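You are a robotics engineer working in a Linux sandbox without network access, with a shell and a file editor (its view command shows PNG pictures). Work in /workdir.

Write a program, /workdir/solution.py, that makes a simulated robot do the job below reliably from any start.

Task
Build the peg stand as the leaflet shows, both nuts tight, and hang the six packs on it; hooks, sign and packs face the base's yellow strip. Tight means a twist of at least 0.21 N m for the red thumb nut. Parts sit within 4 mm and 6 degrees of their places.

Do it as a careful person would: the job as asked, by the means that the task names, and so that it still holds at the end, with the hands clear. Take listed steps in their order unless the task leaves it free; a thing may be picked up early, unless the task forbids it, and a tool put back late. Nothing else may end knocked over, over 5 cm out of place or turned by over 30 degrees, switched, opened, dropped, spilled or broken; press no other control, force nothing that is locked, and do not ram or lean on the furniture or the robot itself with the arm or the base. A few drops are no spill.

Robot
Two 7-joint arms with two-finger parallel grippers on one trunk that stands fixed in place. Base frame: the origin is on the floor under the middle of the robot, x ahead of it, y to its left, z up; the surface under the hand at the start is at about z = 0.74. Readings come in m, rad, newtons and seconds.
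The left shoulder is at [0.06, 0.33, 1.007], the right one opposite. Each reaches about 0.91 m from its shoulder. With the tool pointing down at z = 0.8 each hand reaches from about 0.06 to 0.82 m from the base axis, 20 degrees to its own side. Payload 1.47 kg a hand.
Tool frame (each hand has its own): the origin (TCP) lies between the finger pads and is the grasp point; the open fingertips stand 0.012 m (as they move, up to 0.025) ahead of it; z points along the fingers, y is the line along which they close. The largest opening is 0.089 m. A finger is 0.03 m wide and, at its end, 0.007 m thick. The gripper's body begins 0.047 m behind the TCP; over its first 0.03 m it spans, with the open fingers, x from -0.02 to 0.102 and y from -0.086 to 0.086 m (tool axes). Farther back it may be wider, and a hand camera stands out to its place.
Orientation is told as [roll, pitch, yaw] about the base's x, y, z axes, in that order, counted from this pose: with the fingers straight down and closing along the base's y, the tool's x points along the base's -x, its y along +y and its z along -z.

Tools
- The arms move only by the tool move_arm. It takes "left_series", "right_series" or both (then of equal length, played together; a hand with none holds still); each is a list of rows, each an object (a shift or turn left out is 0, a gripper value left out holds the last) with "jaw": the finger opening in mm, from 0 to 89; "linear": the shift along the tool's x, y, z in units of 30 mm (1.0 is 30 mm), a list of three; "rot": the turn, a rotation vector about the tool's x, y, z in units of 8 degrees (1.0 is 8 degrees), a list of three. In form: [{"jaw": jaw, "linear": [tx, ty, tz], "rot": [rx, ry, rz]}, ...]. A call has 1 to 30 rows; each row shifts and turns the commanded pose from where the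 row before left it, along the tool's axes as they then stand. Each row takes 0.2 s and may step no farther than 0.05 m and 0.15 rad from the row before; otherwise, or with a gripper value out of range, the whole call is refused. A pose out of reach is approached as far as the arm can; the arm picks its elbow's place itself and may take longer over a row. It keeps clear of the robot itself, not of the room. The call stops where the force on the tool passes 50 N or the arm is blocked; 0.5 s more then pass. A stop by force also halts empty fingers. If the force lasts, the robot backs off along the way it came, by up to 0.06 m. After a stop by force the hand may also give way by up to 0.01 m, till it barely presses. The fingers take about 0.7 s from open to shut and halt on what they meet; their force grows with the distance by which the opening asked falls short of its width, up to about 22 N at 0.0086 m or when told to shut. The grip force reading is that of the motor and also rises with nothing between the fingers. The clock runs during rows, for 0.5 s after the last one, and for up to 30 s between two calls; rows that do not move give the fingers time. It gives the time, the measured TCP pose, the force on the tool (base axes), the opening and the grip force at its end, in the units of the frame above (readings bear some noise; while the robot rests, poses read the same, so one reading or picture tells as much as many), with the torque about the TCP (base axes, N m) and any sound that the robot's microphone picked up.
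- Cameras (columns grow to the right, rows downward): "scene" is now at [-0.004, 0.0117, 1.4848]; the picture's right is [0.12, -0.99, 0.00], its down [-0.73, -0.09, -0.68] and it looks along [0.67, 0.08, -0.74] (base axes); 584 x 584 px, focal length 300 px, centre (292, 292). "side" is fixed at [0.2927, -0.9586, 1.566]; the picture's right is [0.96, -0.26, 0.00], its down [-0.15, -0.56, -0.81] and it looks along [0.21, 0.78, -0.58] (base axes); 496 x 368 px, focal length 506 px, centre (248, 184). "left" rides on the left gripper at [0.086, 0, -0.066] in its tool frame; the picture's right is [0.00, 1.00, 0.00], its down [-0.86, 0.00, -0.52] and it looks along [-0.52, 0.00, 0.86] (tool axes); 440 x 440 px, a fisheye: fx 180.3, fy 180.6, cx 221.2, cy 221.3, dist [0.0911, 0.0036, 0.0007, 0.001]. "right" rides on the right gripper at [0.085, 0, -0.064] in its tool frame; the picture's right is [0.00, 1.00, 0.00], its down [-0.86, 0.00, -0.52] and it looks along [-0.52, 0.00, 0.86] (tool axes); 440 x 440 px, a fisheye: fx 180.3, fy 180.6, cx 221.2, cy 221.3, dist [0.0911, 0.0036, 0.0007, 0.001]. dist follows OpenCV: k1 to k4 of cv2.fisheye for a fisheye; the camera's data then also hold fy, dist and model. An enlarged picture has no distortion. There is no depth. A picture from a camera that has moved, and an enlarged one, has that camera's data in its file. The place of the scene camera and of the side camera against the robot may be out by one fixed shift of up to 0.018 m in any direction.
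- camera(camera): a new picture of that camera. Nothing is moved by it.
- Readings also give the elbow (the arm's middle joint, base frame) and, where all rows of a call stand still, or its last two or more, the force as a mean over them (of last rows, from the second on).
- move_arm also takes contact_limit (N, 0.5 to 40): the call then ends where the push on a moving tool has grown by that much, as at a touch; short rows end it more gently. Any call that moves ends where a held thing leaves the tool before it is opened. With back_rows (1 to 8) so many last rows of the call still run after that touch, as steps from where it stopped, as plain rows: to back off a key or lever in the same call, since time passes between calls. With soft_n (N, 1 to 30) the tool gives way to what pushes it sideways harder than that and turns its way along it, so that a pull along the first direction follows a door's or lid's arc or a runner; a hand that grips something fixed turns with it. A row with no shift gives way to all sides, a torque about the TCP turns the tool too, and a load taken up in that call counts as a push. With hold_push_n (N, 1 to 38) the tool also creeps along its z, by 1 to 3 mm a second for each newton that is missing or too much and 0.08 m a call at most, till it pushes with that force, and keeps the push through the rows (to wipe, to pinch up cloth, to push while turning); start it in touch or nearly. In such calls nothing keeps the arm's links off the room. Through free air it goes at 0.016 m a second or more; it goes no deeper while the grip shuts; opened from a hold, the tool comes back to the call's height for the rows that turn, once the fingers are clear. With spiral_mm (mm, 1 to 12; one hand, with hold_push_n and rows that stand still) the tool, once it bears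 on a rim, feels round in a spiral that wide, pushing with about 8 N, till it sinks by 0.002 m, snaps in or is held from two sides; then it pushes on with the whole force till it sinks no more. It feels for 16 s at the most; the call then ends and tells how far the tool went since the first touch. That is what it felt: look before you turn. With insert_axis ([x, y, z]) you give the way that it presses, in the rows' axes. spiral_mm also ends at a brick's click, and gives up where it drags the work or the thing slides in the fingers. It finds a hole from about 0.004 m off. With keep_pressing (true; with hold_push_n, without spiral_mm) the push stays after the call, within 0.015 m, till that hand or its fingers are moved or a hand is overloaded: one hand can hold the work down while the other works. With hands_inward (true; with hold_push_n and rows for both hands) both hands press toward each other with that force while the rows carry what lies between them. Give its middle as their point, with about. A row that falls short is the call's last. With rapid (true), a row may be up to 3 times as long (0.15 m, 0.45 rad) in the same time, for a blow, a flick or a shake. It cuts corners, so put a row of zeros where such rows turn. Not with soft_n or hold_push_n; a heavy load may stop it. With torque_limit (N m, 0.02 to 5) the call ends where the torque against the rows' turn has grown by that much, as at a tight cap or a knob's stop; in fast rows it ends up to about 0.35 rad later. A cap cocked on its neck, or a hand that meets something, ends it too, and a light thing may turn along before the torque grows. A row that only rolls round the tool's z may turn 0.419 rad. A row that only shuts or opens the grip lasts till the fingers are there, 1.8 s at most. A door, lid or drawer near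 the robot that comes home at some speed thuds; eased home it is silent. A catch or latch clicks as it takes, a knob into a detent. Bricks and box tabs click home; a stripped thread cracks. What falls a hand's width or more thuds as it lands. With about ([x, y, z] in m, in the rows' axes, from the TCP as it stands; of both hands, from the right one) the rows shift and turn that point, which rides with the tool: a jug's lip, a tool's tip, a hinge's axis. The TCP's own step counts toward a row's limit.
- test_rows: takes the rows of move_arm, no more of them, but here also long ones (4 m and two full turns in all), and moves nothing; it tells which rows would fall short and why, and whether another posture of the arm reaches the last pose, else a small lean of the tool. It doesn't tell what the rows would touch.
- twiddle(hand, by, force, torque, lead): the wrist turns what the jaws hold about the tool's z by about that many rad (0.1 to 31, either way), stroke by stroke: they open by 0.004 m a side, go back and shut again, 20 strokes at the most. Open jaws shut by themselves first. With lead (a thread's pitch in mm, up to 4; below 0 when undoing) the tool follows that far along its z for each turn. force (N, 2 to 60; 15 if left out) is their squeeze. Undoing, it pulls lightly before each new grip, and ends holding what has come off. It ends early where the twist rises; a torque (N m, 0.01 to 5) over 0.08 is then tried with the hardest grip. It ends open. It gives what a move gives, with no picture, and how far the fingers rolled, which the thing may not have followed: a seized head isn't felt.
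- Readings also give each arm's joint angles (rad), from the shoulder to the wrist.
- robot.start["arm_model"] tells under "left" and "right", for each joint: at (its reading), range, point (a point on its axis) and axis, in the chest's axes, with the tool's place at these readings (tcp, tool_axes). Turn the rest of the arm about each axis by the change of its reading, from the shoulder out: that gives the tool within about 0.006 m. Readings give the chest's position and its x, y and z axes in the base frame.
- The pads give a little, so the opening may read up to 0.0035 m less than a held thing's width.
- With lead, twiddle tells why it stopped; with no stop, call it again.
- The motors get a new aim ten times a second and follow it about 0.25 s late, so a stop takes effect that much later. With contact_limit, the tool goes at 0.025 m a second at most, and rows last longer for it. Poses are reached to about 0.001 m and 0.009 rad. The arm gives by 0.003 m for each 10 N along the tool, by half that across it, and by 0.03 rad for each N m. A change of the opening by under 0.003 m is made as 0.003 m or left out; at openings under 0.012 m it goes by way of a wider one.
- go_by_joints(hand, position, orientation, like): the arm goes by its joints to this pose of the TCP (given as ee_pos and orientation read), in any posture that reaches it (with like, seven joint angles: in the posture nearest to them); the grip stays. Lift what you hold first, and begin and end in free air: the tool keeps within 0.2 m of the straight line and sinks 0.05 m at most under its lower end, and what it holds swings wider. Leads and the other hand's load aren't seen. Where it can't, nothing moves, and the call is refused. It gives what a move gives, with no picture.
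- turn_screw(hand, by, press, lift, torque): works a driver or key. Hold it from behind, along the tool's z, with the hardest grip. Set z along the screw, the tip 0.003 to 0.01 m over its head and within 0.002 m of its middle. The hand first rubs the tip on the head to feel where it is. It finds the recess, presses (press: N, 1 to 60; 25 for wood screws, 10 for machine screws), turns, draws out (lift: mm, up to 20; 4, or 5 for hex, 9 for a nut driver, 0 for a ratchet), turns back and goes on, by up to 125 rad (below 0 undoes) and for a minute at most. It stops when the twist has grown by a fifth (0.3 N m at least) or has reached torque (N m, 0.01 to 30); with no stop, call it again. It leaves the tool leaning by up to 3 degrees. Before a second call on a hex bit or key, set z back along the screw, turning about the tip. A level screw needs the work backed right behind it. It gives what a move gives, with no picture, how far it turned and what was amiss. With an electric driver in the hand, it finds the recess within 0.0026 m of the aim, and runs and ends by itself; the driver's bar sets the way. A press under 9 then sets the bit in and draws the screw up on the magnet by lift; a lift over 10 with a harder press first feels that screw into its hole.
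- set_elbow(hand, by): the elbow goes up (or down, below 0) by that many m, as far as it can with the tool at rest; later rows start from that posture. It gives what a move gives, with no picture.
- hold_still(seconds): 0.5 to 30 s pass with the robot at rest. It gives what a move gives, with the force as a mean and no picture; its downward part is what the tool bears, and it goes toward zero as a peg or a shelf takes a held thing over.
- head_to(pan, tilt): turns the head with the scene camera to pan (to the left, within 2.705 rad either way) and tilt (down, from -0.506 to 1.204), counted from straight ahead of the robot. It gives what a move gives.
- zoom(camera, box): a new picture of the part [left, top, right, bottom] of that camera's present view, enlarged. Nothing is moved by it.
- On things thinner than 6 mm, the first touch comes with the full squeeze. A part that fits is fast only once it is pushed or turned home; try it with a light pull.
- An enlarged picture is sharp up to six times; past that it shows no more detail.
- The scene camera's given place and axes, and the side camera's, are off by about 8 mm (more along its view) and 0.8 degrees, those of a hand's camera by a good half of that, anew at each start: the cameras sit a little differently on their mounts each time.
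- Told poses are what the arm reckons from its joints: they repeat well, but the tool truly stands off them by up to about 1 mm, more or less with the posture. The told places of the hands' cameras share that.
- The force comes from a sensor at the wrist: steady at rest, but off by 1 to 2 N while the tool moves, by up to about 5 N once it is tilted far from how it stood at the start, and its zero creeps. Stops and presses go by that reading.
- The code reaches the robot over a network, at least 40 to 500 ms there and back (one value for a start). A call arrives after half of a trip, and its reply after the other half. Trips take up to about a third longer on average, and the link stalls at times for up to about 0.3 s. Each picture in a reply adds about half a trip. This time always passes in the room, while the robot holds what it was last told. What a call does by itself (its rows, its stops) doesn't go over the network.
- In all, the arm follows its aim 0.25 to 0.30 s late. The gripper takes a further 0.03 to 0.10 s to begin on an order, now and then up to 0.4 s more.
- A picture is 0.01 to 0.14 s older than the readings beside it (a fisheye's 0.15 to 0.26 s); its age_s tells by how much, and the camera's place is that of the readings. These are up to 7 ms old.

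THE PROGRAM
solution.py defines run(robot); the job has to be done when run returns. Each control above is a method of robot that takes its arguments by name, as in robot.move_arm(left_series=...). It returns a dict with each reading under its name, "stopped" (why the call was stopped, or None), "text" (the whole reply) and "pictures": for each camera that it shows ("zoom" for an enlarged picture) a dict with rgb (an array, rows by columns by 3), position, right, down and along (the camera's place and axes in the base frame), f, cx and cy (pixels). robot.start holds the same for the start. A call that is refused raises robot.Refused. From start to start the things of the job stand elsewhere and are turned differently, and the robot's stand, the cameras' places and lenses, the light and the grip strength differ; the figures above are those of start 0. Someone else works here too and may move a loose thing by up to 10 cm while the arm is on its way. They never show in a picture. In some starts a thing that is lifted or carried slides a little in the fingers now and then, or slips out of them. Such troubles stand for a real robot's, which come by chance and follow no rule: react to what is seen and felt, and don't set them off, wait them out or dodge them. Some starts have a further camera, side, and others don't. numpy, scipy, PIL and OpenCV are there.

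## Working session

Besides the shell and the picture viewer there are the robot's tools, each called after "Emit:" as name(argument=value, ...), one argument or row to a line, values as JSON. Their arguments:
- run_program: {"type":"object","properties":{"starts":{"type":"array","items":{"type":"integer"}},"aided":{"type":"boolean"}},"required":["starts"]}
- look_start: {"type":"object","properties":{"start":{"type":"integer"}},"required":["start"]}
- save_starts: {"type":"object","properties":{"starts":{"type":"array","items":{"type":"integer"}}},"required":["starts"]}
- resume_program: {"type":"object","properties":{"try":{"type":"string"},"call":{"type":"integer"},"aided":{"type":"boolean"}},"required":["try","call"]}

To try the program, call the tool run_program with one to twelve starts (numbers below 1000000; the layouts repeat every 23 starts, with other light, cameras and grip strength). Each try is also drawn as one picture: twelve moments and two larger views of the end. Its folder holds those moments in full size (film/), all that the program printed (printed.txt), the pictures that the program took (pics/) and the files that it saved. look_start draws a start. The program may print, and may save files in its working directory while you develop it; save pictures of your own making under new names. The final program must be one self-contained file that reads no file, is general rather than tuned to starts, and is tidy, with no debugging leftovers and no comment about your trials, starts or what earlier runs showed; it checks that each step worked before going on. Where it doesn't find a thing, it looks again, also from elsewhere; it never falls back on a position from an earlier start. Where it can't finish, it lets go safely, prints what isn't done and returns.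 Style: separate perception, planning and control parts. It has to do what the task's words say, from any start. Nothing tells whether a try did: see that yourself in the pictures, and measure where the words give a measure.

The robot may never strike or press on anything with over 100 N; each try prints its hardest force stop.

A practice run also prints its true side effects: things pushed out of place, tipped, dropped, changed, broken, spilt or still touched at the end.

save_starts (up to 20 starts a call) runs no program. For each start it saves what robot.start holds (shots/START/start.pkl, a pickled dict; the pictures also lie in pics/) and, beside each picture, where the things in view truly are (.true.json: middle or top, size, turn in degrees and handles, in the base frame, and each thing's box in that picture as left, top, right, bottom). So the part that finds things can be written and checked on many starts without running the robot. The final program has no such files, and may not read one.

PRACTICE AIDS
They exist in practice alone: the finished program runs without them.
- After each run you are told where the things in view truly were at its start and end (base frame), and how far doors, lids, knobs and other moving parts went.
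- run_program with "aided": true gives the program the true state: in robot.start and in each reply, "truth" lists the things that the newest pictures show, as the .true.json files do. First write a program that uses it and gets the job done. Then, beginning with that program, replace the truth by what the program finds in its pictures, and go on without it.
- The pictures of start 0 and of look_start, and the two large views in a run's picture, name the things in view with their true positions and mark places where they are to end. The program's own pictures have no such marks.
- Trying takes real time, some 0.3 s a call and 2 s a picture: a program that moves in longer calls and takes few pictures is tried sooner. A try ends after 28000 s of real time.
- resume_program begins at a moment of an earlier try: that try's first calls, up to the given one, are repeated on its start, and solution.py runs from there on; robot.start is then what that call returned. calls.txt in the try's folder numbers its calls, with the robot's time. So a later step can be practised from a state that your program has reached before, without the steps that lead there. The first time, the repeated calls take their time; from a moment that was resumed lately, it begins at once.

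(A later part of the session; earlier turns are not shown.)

```bash
cd /workdir && ls && wc -l src/*.py && cat build.sh && awk 'length>120 {print FILENAME": "FNR": "length}' src/*.py
```

```text
build.sh
dev
mk.sh
mont.py
pics
runs
shots
solution.py
src
start0
   292 src/a_geometry.py
   299 src/b_parts.py
   473 src/c_vision.py
   243 src/d_world.py
   194 src/e_observer.py
   557 src/f_planning.py
   159 src/g_control.py
   453 src/h_job.py
  2670 total
#!/bin/bash
# ./build.sh final | dev | <experiment file>
cd /workdir; cat src/*.py > solution.py
if [ "$1" != final ]; then cat dev/spy.py >> solution.py; [ "$1" != dev ] && cat "$1" >> solution.py; fi
python3 -m py_compile solution.py && rm -rf __pycache__; wc -l solution.py
src/b_parts.py: 135: 126
src/b_parts.py: 153: 121
src/b_parts.py: 199: 122
src/d_world.py: 80: 121
src/e_observer.py: 113: 123
src/f_planning.py: 385: 121
src/f_planning.py: 542: 122
```

```bash
cd /workdir && cat src/a_geometry.py src/b_parts.py
```

```text
"""Builds the peg stand from its leaflet and hangs the six packs on it.

Layout: geometry and part models, perception, planning, control, and the job itself.
Part frames: x to the right as seen from the front, y to the back, z up.
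"""
import collections
import contextlib
import functools
import itertools
import math

import cv2
import numpy as np
from scipy.spatial.transform import Rotation

# ---------------------------------------------------------------------------
# Geometry
# ---------------------------------------------------------------------------

MM = 0.001
DEG = math.pi / 180
EX, EY, EZ = np.eye(3)
FINGERS_DOWN = np.diag([-1.0, 1.0, -1.0])


def unit(v):
    return np.asarray(v, float) / np.linalg.norm(v)


def turn(rotvec):
    return Rotation.from_rotvec(rotvec).as_matrix()


def rotvec(matrix):
    return Rotation.from_matrix(matrix[:3, :3]).as_rotvec()


def frame(position=(0, 0, 0), axes=None):
    pose = np.eye(4)
    pose[:3, 3] = position
    if axes is not None:
        pose[:3, :3] = axes
    return pose


def flat(x, y, z, yaw=0.0):
    return frame((x, y, z), turn(yaw * EZ))


def mm(x=0.0, y=0.0, z=0.0):
    return frame((x * MM, y * MM, z * MM))


def spin(axis, angle):
    return frame(axes=turn(np.asarray(axis, float) * angle))


def inverse(pose):
    return frame(-pose[:3, :3].T @ pose[:3, 3], pose[:3, :3].T)


def apply(pose, points):
    return np.asarray(points, float) @ pose[:3, :3].T + pose[:3, 3]


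def moved(poses, offset):
    """The poses shifted by an offset in base axes."""
    poses = np.array(poses)
    poses[..., :3, 3] += offset
    return poses


def raised(pose, height):
    return moved(pose, height * EZ)


def nudged(pose, twist):
    """The pose shifted and turned by a twist in its own axes; or many poses, by as many twists."""
    steps = np.zeros((*twist.shape[:-1], 4, 4))
    steps[..., :3, :3] = turn(twist[..., 3:].reshape(-1, 3)).reshape(steps[..., :3, :3].shape)
    steps[..., :3, 3], steps[..., 3, 3] = twist[..., :3], 1
    return pose @ steps


def twist_between(a, b):
    step = inverse(a) @ b
    return np.r_[step[:3, 3], rotvec(step)]


def gap(a, b):
    """Distance and angle between two poses."""
    twist = twist_between(a, b)
    return np.linalg.norm(twist[:3]), np.linalg.norm(twist[3:])


def blend(a, b, share):
    return frame(a[:3, 3] + share * (b[:3, 3] - a[:3, 3]),
                 a[:3, :3] @ turn(share * twist_between(a, b)[3:]))


def yaw_of(pose):
    return math.atan2(pose[1, 0], pose[0, 0])


def lean_of(pose):
    return math.acos(np.clip(pose[2, 2], -1, 1))


def wrap(angle):
    return (angle + math.pi) % (2 * math.pi) - math.pi


def tool_axes(yaw=0.0, pitch=0.0, roll=0.0):
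    """Fingers down at this yaw; a positive pitch points them away from the hand camera's side."""
    return turn(yaw * EZ) @ turn(-pitch * EY) @ turn(roll * EX) @ FINGERS_DOWN


def separation(poses, boxes, bodies, far=0.03):
    """For each pose, how far the boxes that it carries stay from the bodies (at most `far`)."""
    poses = np.reshape(poses, (-1, 4, 4))
    least = np.full(len(poses), far)
    if not bodies:
        return least
    axes_b = np.concatenate([np.broadcast_to(b.pose[:3, :3], (len(b.shape.solids), 3, 3)) for b in bodies])
    centre_b = np.concatenate([apply(b.pose, b.shape.solids.mean(1)) for b in bodies])
    half_b = np.concatenate([np.ptp(b.shape.solids, axis=1) / 2 for b in bodies])
    extent_b = np.einsum('mij,mj->mi', np.abs(axes_b), half_b)
    half_a = np.ptp(boxes, axis=1) / 2
    for first in range(0, len(poses), 500):
        axes_a = poses[first:first + 500, :3, :3]
        centre_a = np.einsum('pij,kj->pki', axes_a, boxes.mean(1)) + poses[first:first + 500, None, :3, 3]
        extent_a = np.einsum('pij,kj->pki', np.abs(axes_a), half_a) + far
        near = np.flatnonzero(np.all((centre_b - extent_b < (centre_a + extent_a).max((0, 1)))
                                     & (centre_b + extent_b > (centre_a - extent_a).min((0, 1))), 1))
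        p, k, m = np.nonzero(np.all(np.abs(centre_a[:, :, None] - centre_b[near])
                                    < extent_a[:, :, None] + extent_b[near], -1))
        m = near[m]
        between = np.einsum('nij,ni->nj', axes_a[p], centre_b[m] - centre_a[p, k])
        sides_b = np.einsum('nij,nik->nkj', axes_a[p], axes_b[m])
        crossed = np.cross(np.eye(3)[:, None], sides_b[:, None]).reshape(-1, 9, 3)
        lines = np.concatenate([np.broadcast_to(np.eye(3), sides_b.shape), sides_b, crossed], 1)
        length = np.linalg.norm(lines, axis=2)
        apart = (np.abs(lines @ between[..., None]) - np.abs(lines) @ half_a[k, :, None]
                 - np.abs(lines @ sides_b.swapaxes(1, 2)) @ half_b[m, :, None])[..., 0]
        np.minimum.at(least, first + p, np.where(length > 0.01, apart / (length + 1e-9), -1.0).max(1))
    return least


Mark = collections.namedtuple('Mark', 'colour point weight face other_face')


class Shape:
    """A thing's solid boxes, points on its edges and coloured marks. Given in mm, kept in m."""

    def __init__(self, kind, colour=None, folds=1, pitch=2.0, settling=0.0):
        self.kind, self.colour, self.folds, self.pitch, self.settling = kind, colour, folds, pitch, settling * DEG
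        self.points = np.zeros((0, 3))
        self.tangents = np.zeros((0, 3))
        self.radii = np.zeros(0)
        self.solids = np.zeros((0, 2, 3))
        self.marks = []
        self.rests, self.rockings, self.grips = [np.eye(4)], [], []

    def middle(self):
        return (self.solids[:, 0].min(0) + self.solids[:, 1].max(0)) / 2

    def radius(self):
        return np.linalg.norm(self.solids[:, 1].max(0) - self.middle)

    def corners(self):
        picks = np.array(list(itertools.product((0, 1), repeat=3)))
        return self.solids[:, picks, range(3)].reshape(-1, 3)

    def _add(self, points, tangents, radii=0.0):
        self.points = np.vstack([self.points, points * MM])
        self.tangents = np.vstack([self.tangents, np.broadcast_to(tangents, points.shape)])
        self.radii = np.r_[self.radii, np.broadcast_to(radii, len(points)) * MM]

    def line(self, a, b, radius=0.0):
        a, b = np.array(a, float), np.array(b, float)
        length = np.linalg.norm(b - a)
        if length > 4.3:
            count = int(np.clip(length / self.pitch + 0.3, 2, 40))
            along = np.linspace(1.2 / length, 1 - 1.2 / length, count)
            self._add(a + along[:, None] * (b - a), unit(b - a), radius)

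    def rectangle(self, xs, ys, z):
        corners = [(xs[i], ys[j], z) for i, j in ((0, 0), (1, 0), (1, 1), (0, 1), (0, 0))]
        for a, b in zip(corners, corners[1:]):
            self.line(a, b)

    def rod(self, a, b, radius):
        for side in (-radius, radius):
            self.line(a, b, side)

    def circle(self, centre, axis, radius, count=24):
        u = unit(np.cross(axis, EX if abs(axis[0]) < 0.9 else EY))
        v = np.cross(unit(axis), u)
        angle = np.arange(count)[:, None] * 2 * math.pi / count
        self._add(centre + radius * (np.cos(angle) * u + np.sin(angle) * v),
                  np.cos(angle) * v - np.sin(angle) * u)

    def solid(self, xs, ys, zs):
        self.solids = np.vstack([self.solids, [np.sort([xs, ys, zs]).T * MM]])

    def box(self, xs, ys, zs, foot=True):
        self.solid(xs, ys, zs)
        self.edges(xs, ys, zs, foot)

    def edges(self, xs, ys, zs, foot=True):
        for z in zs if foot else zs[1:]:
            self.rectangle(xs, ys, z)
        for x, y in itertools.product(xs, ys):
            self.line((x, y, zs[0]), (x, y, zs[1]))

    def mark(self, colour, points, weight=1.0, face=(0, 0, 0), other_face=(0, 0, 0)):
        """Points that show a colour (or, with a negative weight, do not).

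        With faces given they count only where just one of the two is turned to the camera.
        """
        points = np.reshape(list(points), (-1, 3))
        self.marks += [Mark(colour, p * MM, weight / len(points), face, other_face) for p in points]

    def paint(self, colour, xs, ys, zs, weight=1.0, halo=4.0):
        """Marks a box as coloured, and the space just beyond its silhouette as not."""
        spans = np.array([xs, ys, zs], float)
        inner = [np.linspace(a + 2, b - 2, int(np.clip((b - a) / 20 + 1.5, 2, 6))) if b - a > 6
                 else [(a + b) / 2] for a, b in spans]
        self.mark(colour, itertools.product(*inner), weight)
        for i, j in itertools.combinations(range(3), 2) if halo else ():
            for a, b in itertools.product((-1, 1), repeat=2):
                places = list(inner)
                places[i], places[j] = [spans[i, max(a, 0)] + a * halo], [spans[j, max(b, 0)] + b * halo]
                self.mark(colour, itertools.product(*places), -weight * len(inner[3 - i - j]) / 20,
                          a * np.eye(3)[i], b * np.eye(3)[j])

    def lying(self, *turns):
        """Its poses when it lies turned like this on a level surface, over the origin."""
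        return [moved(pose, -np.r_[apply(pose, self.middle)[:2], apply(pose, self.corners())[:, 2].min()])
                for pose in turns]

    def include(self, other, offset):
        """Adds another shape at an offset (m)."""
        self.points = np.vstack([self.points, other.points + offset])
        self.tangents = np.vstack([self.tangents, other.tangents])
        self.radii = np.r_[self.radii, other.radii]
        self.solids = np.vstack([self.solids, other.solids + offset])
        self.marks += [mark._replace(point=mark.point + offset) for mark in other.marks]

    def levelled(self, pose):
        """The pose tipped about the middle into one of the rests, if it is within the settling angle of it."""
        for rest in self.rests:
            up = pose[:3, :3] @ rest[2, :3]
            if (angle := math.acos(np.clip(up[2], -1, 1))) < self.settling:
                tip = turn(np.cross(up, EZ) / np.sinc(angle / math.pi))
                return frame(apply(pose, self.middle), tip @ pose[:3, :3]) @ frame(-self.middle)
        return pose

    def twins(self, pose):
        """The poses in which it looks the same as in this one."""
        if self.kind == 'bar' and pose[2, 2] < 0:
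            pose = pose @ frame(self.middle) @ spin(EX, math.pi) @ frame(-self.middle)
        if self.folds > 4 and abs(pose[2, 2]) < 0.99:
            pose = pose @ spin(EZ, math.atan2(pose[2, 1], pose[2, 0]))
        return np.array([pose @ spin(EZ, 2 * math.pi * k / self.folds) for k in range(self.folds)])


class Body:
    """A shape at a pose in the base frame; `slot` is its place in the stand once it is mounted."""

    def __init__(self, shape, pose=None):
        self.shape, self.kind, self.pose, self.slot, self.airborne = shape, shape.kind, pose, None, False

    def at(self, pose):
        return Body(self.shape, pose)

    @property
    def position(self):
        return self.pose[:3, 3]

    @property
    def middle(self):
        return apply(self.pose, self.shape.middle)

    @property
    def corners(self):
        return apply(self.pose, self.shape.corners())

    def clearance(self, bodies, far=0.03):
        return separation(self.pose, self.shape.solids, bodies, far)[0]


# ---------------------------------------------------------------------------
# Models of the parts, the fixtures and the hand (mm)
# ---------------------------------------------------------------------------

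TABLE_Z = 0.74
UP = np.eye(4)
COLOURS = ('green', 'pink', 'blue')
STUD_X, HOOK_X, PACK_Y = (-130, 130), (-80, 0, 80), (-27, -51.7)
FRAME_Y, SOCKET_FLOOR, POST_TOP, BAR_TOP, RAIL_TOP, STUD_TIP = 40, 10, 155, 171, 179, 191
PACK_HOLE, ROD_Z = 94, -14
TRAY_PLACES = list(itertools.product((-45, 45), (-65, 0, 65)))


def fingertip(opening):
    """How far the fingertips stand ahead of the TCP (mm) at an opening (mm)."""
    return math.sqrt(52 ** 2 - (opening / 2 - 10) ** 2) - 26.8


@functools.lru_cache(None)
def hand_shape(opening, pad=0.0, whole=True):
    """The gripper in its tool frame, grown by `pad` except round the fingers; fingers alone unless `whole`."""
    shape, inner, tip = Shape('hand'), opening / 2, fingertip(opening)
    for side in (-1, 1):
        shape.solid((-15, 15), (side * inner, side * (inner + 7)), (tip - 10, tip))
        shape.solid((-15, 15), (side * inner, side * (inner + 14)), (tip - 40, tip - 10))
        shape.solid((-15, 15), (side * (inner + 3), side * (inner + 18)), (tip - 55, tip - 40))
        shape.solid((-8, 8), (side * (inner + 10), side * (inner + 32 + pad)), (-47, tip - 45))
        shape.solid((-8, 8), (side * 20, side * (min(inner + 50, 88) + pad)), (-80, tip - 58))
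    body = (((-24, 24), 52, (-80, -47)), ((-38, 38), 52, (-150, -80)), ((-58, -30), 20, (-140, -85)),
            ((-46, 46), 46, (-290, -150)), ((38, 80), 8, (-130, -85)), ((75, 110), 14, (-98, -62)))
    for xs, y, zs in body if whole else body[:1]:
        shape.solid((xs[0] - pad, xs[1] + pad), (-y - pad, y + pad), (zs[0] - pad, zs[1] + pad))
    return shape


def block(kind, xs, ys, zs):
    shape = Shape(kind)
    shape.solid(xs, ys, zs)
    return shape


Grip = collections.namedtuple('Grip', 'pose width opening squeeze cost firm')


def add_grips(shape, point, across, width, gap, pitches, overlaps, offsets=(0,), toward=-EZ, give=None, cost=0.0,
              firm=True):
    """Grips that close along `across` on a point, the fingers pitched about that line (mm, degrees).

    The fingertips pass the point by an overlap, and the pads' middles lie beside it by an offset. A soft
    thing is squeezed only by `give`. Only a firm grip is good enough to mount the part with.
    """
    for side, pitch, overlap, offset in itertools.product((1, -1), pitches, overlaps, offsets):
        z = turn(across * pitch * DEG) @ toward
        x = np.cross(across, z)
        position = point - z * (fingertip(width) - overlap) + x * offset
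        pose = frame(position * MM, np.column_stack([side * x, side * across, z]))
        if separation(pose, hand_shape(width + 1).solids, [Body(shape, UP)])[0] > -0.2 * MM:
            weakness = abs(offset) / 20 + (max(overlaps) - overlap) / 12
            shape.grips.append(Grip(pose, width, width + 2 * gap, width - give if give else 0.0, cost + weakness, firm))


def both_ways(*angles):
    return sorted({side * angle for angle in angles for side in (-1, 1)})


def base_shape():
    shape = Shape('base', 'black')
    shape.box((-150, 150), (-70, 70), (0, SOCKET_FLOOR), foot=False)
    shape.rectangle((-130, 130), (-64, -46), 10.5)
    for x in STUD_X:
        shape.box((x - 12.1, x + 12.1), (FRAME_Y - 12.1, FRAME_Y + 12.1), (SOCKET_FLOOR, 44), foot=False)
        shape.rectangle((x - 8.35, x + 8.35), (FRAME_Y - 8.35, FRAME_Y + 8.35), 44)
    shape.paint('black', (-150, 150), (-70, 70), (5, 10))
    shape.mark('yellow', itertools.product((-124, -105, -90, 90, 105, 124), (-55,), (10,)), 1.2)
    for x, across in itertools.product(STUD_X, (EX, EY)):
        add_grips(shape, (x, FRAME_Y, 32), across, 24.2, 9, range(-45, 46, 15), (12,))
    return shape


def post_shape():
    shape = Shape('post', 'white', folds=4, settling=2)
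    shape.box((-8, 8), (-8, 8), (0, 145))
    shape.rod((0, 0, 145), (0, 0, 180), 2.9)
    shape.solid((-2.2, 2.2), (-2.2, 2.2), (145, 181))
    shape.paint('white', (-8, 8), (-8, 8), (0, 145))
    shape.rests = shape.lying(UP, spin(EY, 90 * DEG))
    add_grips(shape, (0, 0, 128), EY, 16.1, 11, range(0, 51, 10), (12,))
    for z in (128, 100, 70, 35):
        add_grips(shape, (0, 0, z), EY, 16.1, 4, (45, 58, 74, 90, 110), (5, 1, -2), cost=0.8 + abs(z - 100) / 100,
                  firm=z > 60)
    return shape


def bar_shape():
    shape = Shape('bar', 'white', folds=2)
    shape.box((-145, 145), (-10, 10), (0, 16))
    for x in STUD_X:
        shape.circle((x, 0, 16), EZ, 3.75)
    for x, side in itertools.product(HOOK_X, (-1, 1)):
        shape.box((x + side * 10.7, x + side * 14.3), (-12.4, 12.4), (0, 15.9))
    shape.paint('white', (-145, 145), (-10, 10), (0, 16), halo=5)
    shape.mark('white', [(x, 0, 16) for x in STUD_X], -0.3)
    shape.rests = shape.lying(UP, spin(EX, 90 * DEG))
    for pitch, overlap in ((0, 6.3), (10, 3.8), (20, 1.4)):
        add_grips(shape, (0, 0, 8), EY, 24.7, 8, both_ways(pitch), (overlap,), cost=pitch / 25)
    for x, width in ((0, 24.7), (-40, 20.1), (40, 20.1), (-80, 24.7), (80, 24.7), (-112, 20.1), (112, 20.1)):
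        add_grips(shape, (x, 0, 8), EY, width, 3.5, both_ways(0, 25), (6, 0), cost=1 + abs(x) / 80, firm=abs(x) < 50)
        add_grips(shape, (x, 0, 8), EZ, 16.1, 4, (0, 180), (6, 0), toward=EY, cost=1 + abs(x) / 80, firm=False)
    return shape


def sign_shape():
    shape = Shape('sign', 'yellow')
    shape.box((-145, 145), (-10, 10), (4, 8))
    shape.box((-85, 85), (-1.5, 1.5), (8, 53), foot=False)
    for side in (-1, 1):
        shape.circle((side * 130, 0, 8), EZ, 3.85)
        shape.box((side * 115, side * 145), (-10, 10), (0, 4))
    shape.paint('yellow', (-145, 145), (-10, 10), (3, 8))
    shape.paint('yellow', (-85, 85), (-1.5, 1.5), (44, 53), 0.6)
    tag = list(itertools.product((44, 58, 72), (0,), (20, 29, 38)))
    shape.mark('red', [(x, 0, 40) for x in (44, 58, 72)], 0.3, face=-EY)
    shape.mark('yellow', tag, -0.5, face=-EY)
    shape.mark('yellow', [(-x, y, z) for x, y, z in tag], 0.6, face=EY)
    shape.rests = shape.lying(UP, spin(EX, 100.7 * DEG), spin(EX, -100.7 * DEG))
    shape.rockings = [mm(z=36.5) @ spin(EX, angle * DEG) @ mm(z=-34) for angle in (-18, -10, 10, 18)]
    add_grips(shape, (0, 0, 28), EY, 2.9, 14, range(-30, 31, 10), (12,))
    for x in (-55, 0, 55):
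        add_grips(shape, (x, 0, 36), EY, 2.9, 6, both_ways(0, 35), (8,), cost=1 + abs(x) / 80)
        add_grips(shape, (x, 0, 28.5), EZ, 49.1, 4, (0, 180), (1, -2), toward=EY, cost=2, firm=False)
    for side in (-1, 1):
        add_grips(shape, (side * 92, 0, 6), EZ, 3.9, 6, (0, 180), (-3.5,), toward=EY, cost=1.3, firm=False)
        add_grips(shape, (side * 130, 0, 4), EZ, 8.1, 5, both_ways(0, 30, 150) + [180], (6, 0), toward=EY, cost=1, firm=False)
    return shape


def hook_shape():
    shape = Shape('hook', 'steel', pitch=1.5)
    shape.box((-10, 10), (-13, 13), (0, 2), foot=False)
    for side in (-1, 1):
        shape.box((-10, 10), (side * 10.8, side * 13), (-17, 0))
    shape.rod((0, -13, ROD_Z), (0, -63, ROD_Z), 2)
    shape.rod((0, -63, ROD_Z), (0, -73, -9), 2)
    shape.solid((-1.6, 1.6), (-65, -13), (ROD_Z - 1.6, ROD_Z + 1.6))
    shape.circle((0, -73, -9), (0, -2, 1), 2)
    shape.solid((-1.3, 1.3), (-72.3, -67), (-12.5, -8.5))
    shape.mark('steel', itertools.product((-6, 6), (-12, 12), (-9, 0)))
    shape.mark('steel', [(0, y, ROD_Z) for y in range(-60, -15, 6)])
    shape.rests = shape.lying(*(spin(EY, k * 90 * DEG) for k in range(4)))
    add_grips(shape, (0, 0, -3), EY, 26.4, 8, range(-40, 41, 10), (5,))
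    add_grips(shape, (0, 0, -4), EY, 26.4, 3.5, both_ways(0, 30, 55, 72, 90, 115, 140), (6, 1, -3), (0, -9, 9), cost=0.8)
    add_grips(shape, (0, 0, -7), EX, 20.1, 3.5, range(-135, 181, 45), (5, -1), cost=1.2, firm=False)
    for y, roll in itertools.product((-33, -55), range(0, 360, 30)):
        across, _, toward = turn(roll * DEG * EY).T
        add_grips(shape, (0, y, ROD_Z), across, 3.9, 4, both_ways(0, 25), (3,), toward=toward, cost=2.5, firm=False)
    return shape


def nut_shape():
    shape = Shape('nut', 'red', folds=16, settling=15)
    for z, radius in ((5, 13.85), (16, 13.85), (0, 7), (16, 3.2), (0, 3.2)):
        shape.circle((0, 0, z), EZ, radius, int(10 + 2.2 * radius))
    for a, b in ((9.5, 9.5), (13, 3), (3, 13)):
        shape.solid((-a, a), (-b, b), (5, 16))
    shape.solid((-4.8, 4.8), (-4.8, 4.8), (0, 5))
    for way in (turn(k * 45 * DEG * EZ) @ EX for k in range(8)):
        shape.mark('red', [11 * way + 7 * EZ])
        shape.mark('rosy', [11 * way + 14 * EZ])
        shape.mark('rosy', [6 * way + 16 * EZ], face=EZ)
        shape.mark('red', [5 * way], -1, face=-EZ)
        shape.mark('red', [16.5 * way + 18 * EZ], -1, way, EZ)
        shape.mark('red', [16.5 * way + 3 * EZ], -1, way, -EZ)
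    shape.rests = shape.lying(UP, spin(EY, 90 * DEG), spin(EY, 180 * DEG))
    add_grips(shape, (0, 0, 10.5), EY, 28.1, 7, (0,), (7.5,))
    add_grips(shape, (0, 0, 10.5), EY, 28.1, 6, range(0, 106, 15), (7, 4), (0, -5, 5, -10, 10), cost=0.2, firm=False)
    add_grips(shape, (0, 0, 7.5), EY, 28.1, 6, (120, 135, 150, 180), (4,), (0, -5, 5, -10, 10), cost=0.5, firm=False)
    return shape


def pack_shape(colour):
    shape = Shape('pack', colour, pitch=3, settling=4.5)
    shape.box((-28, 28), (-11, 11), (0, 77))
    shape.edges((-28, 28), (-1.5, 1.5), (77, 108))
    for xs, zs in (((-28, -6), (77, 108)), ((6, 28), (77, 108)), ((-9, 9), (77, 88)), ((-9, 9), (100, 108))):
        shape.solid(xs, (-1.5, 1.5), zs)
    for y in (-1.5, 1.5):
        shape.circle((0, y, PACK_HOLE), EY, 6, 20)
    shape.paint(colour, (-28, 28), (-1.5, 1.5), (72, 108))
    shape.mark(colour, itertools.product((-20, 0, 20), (-7, 7), (77,)), 0.4)
    for side in (-1, 1):
        shape.mark(colour, itertools.product((side * 28,), (-5, 5), (35, 50, 68)), 0.4, face=side * EX)
    shape.mark('tinted', itertools.product((-23, -15, 15, 23), (-11,), (42, 54, 71)), 0.5, face=-EY)
    shape.mark('tinted', itertools.product((-23, -15, 15, 23), (11,), (42, 54, 71)), -1.2, face=EY)
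    shape.rests = shape.lying(UP, *(spin(axis, side * 90 * DEG) for axis in (EX, EY) for side in (-1, 1)))
    add_grips(shape, (0, 0.5, 75), EX, 55.1, 6, (-25, -15, 0, 8, 15, 25, 35), (9,), (0, -4, 4, -8, 8), give=2.5)
    for z in (60, 35):
        add_grips(shape, (0, 0, z), EX, 55.1, 4, both_ways(42, 56, 72, 90, 115), (5, 0, -4), give=2.5, cost=1, firm=False)
    for x, z in ((-16, 60), (16, 60), (-16, 30), (16, 30)):
        add_grips(shape, (x, 0, z), EY, 21.3, 5, [np.sign(x) * pitch for pitch in (15, 42, 56, 72, 90, 115)], (4,),
                  give=2.5, cost=1.2, firm=False)
    return shape


def stud_shape():
    shape = Shape('stud', pitch=0.6)
    shape.rod((0, 0, 1), (0, 0, STUD_TIP - RAIL_TOP), 2.9)
    shape.solid((-2, 2), (-2, 2), (0, STUD_TIP - RAIL_TOP))
    for angle, (radius, weight) in itertools.product(range(0, 360, 20), ((2.2, -1), (3.7, 1))):
        before, way, after = (turn((angle + step) * DEG * EZ)[:, 0] for step in (-10, 0, 10))
        shape.mark('tinted', [radius * way + z * EZ for z in (3, 5, 7)], weight, before, after)
    return shape


def board_shape():
    shape = Shape('board', 'wood', pitch=4)
    shape.box((-95, 95), (-150, 110), (0, 12), foot=False)
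    shape.box((-90, 90), (-10, 10), (12, 43), foot=False)
    for x in (-45, 45):
        shape.box((x - 14.5, x + 14.5), (65.5, 94.5), (12, 34), foot=False)
    shape.paint('wood', (-95, 95), (-150, 110), (0, 12))
    return shape


def tray_shape():
    shape = Shape('tray', 'wood', folds=2, pitch=4)
    shape.solid((-93, 93), (-98, 98), (0, 4))
    for side in (-1, 1):
        shape.box((side * 88, side * 93), (-98, 98), (0, 25), foot=False)
        shape.box((-93, 93), (side * 93, side * 98), (0, 25), foot=False)
        for along in np.linspace(-85, 85, 6):
            for x, y, face in ((side * 91, along, side * EX), (along, side * 96, side * EY)):
                shape.mark('wood', [(x, y, 19)], 1 / 24)
                shape.mark('wood', [(x, y, 29) + 6 * face], -1 / 24, face, EZ)
                shape.mark('wood', [(x, y, -4) + 6 * face], -1 / 24, face, -EZ)
    shape.mark('goods', [(x + side * 16, y, 90) for x, y in TRAY_PLACES for side in (-1, 1)], 0.6)
    return shape


def leaflet_shape():
    shape = Shape('leaflet', 'white', pitch=8)
    shape.box((-211, 211), (0, 4), (0, 300))
    shape.mark('white', itertools.product((-200, -160, -35, 10, 195), (0,), (12, 45, 80)))
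    shape.mark('white', itertools.product((-222, 222), (0,), (15, 45)), -0.5)
    shape.mark('white', itertools.product((-180, -60, 60, 180), (0,), (-12,)), -0.5)
    shape.mark('black', itertools.product((38, 165), (0,), (35, 50)), 0.6)
    shape.mark('yellow', itertools.product((60, 140), (0,), (19, 66)), 0.3)
    shape.rests = [spin(EX, -30 * DEG)]
    return shape


SHAPES = {shape.kind: shape for shape in (
    base_shape(), post_shape(), bar_shape(), sign_shape(), hook_shape(), nut_shape(),
    board_shape(), tray_shape(), leaflet_shape())}
PACKS = {colour: pack_shape(colour) for colour in COLOURS}
PARTS = [*PACKS.values(), *(SHAPES[kind] for kind in ('bar', 'sign', 'post', 'hook', 'nut'))]
STUD = stud_shape()
TABLE = Body(block('table', (-500, 2000), (-2000, 2000), (-200, 0)), flat(0, 0, TABLE_Z))


class Slot:
    """A part's place in the stand.

    `pose` is given in the base's frame, and `host` is the slot that it is measured from. `entry` is the
    way in, `mouth` the height (mm) at which the part could first touch, and `foci` are the points (mm)
    to look at, all in the slot's frame.
    """

    def __init__(self, name, shape, place, host=None, mouth=0.0, foci=((0, 0, 0),), entry=None):
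        self.name, self.shape, self.pose, self.host = name, shape, mm(*place), host
        self.mouth, self.foci = mouth * MM, np.array(foci) * MM
        self.entry = [mm(z=mouth + 10)] if entry is None else entry


def leaflet_steps():
    """The slots in the leaflet's order."""
    sides = ('left', 'right')
    base = Slot('base', SHAPES['base'], (0, 0, 0))
    posts = [Slot(f'{side} post', SHAPES['post'], (x, FRAME_Y, SOCKET_FLOOR), base, 34, [(0, 0, 35)])
             for side, x in zip(sides, STUD_X)]
    bar = Slot('cross bar', SHAPES['bar'], (0, FRAME_Y, POST_TOP), base, STUD_TIP - POST_TOP,
               [(x, 0, 40) for x in STUD_X])
    hooks = [Slot(f'hook for the {colour} packs', SHAPES['hook'], (x, FRAME_Y, BAR_TOP), bar, 17, [(0, -10, 5)])
             for colour, x in zip(COLOURS, HOOK_X)]
    sign = Slot('sign', SHAPES['sign'], (0, FRAME_Y, BAR_TOP), bar, STUD_TIP - BAR_TOP,
                [(x, 0, 22) for x in STUD_X])
    nuts = [Slot(f'{side} nut', SHAPES['nut'], (x, FRAME_Y, RAIL_TOP), sign, STUD_TIP - RAIL_TOP, [(0, 0, 15)])
            for side, x in zip(sides, STUD_X)]
    packs = []
    for (row, y), (colour, x, hook) in itertools.product(zip(('rear', 'front'), PACK_Y), zip(COLOURS, HOOK_X, hooks)):
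        hole_z = ROD_Z - 2.5
        way = ((-95, -30), (-86, -9), (-73, -9), (-63, ROD_Z), (y, ROD_Z))
        packs.append(Slot(f'{row} {colour} pack', PACKS[colour], (x, FRAME_Y + y, BAR_TOP + hole_z - PACK_HOLE), hook,
                          foci=[(0, -55 - y, PACK_HOLE)], entry=[mm(0, a - y, b - hole_z) for a, b in way]))
    return [base, *posts, bar, *hooks, sign, *nuts, *packs]


STEPS = leaflet_steps()
```

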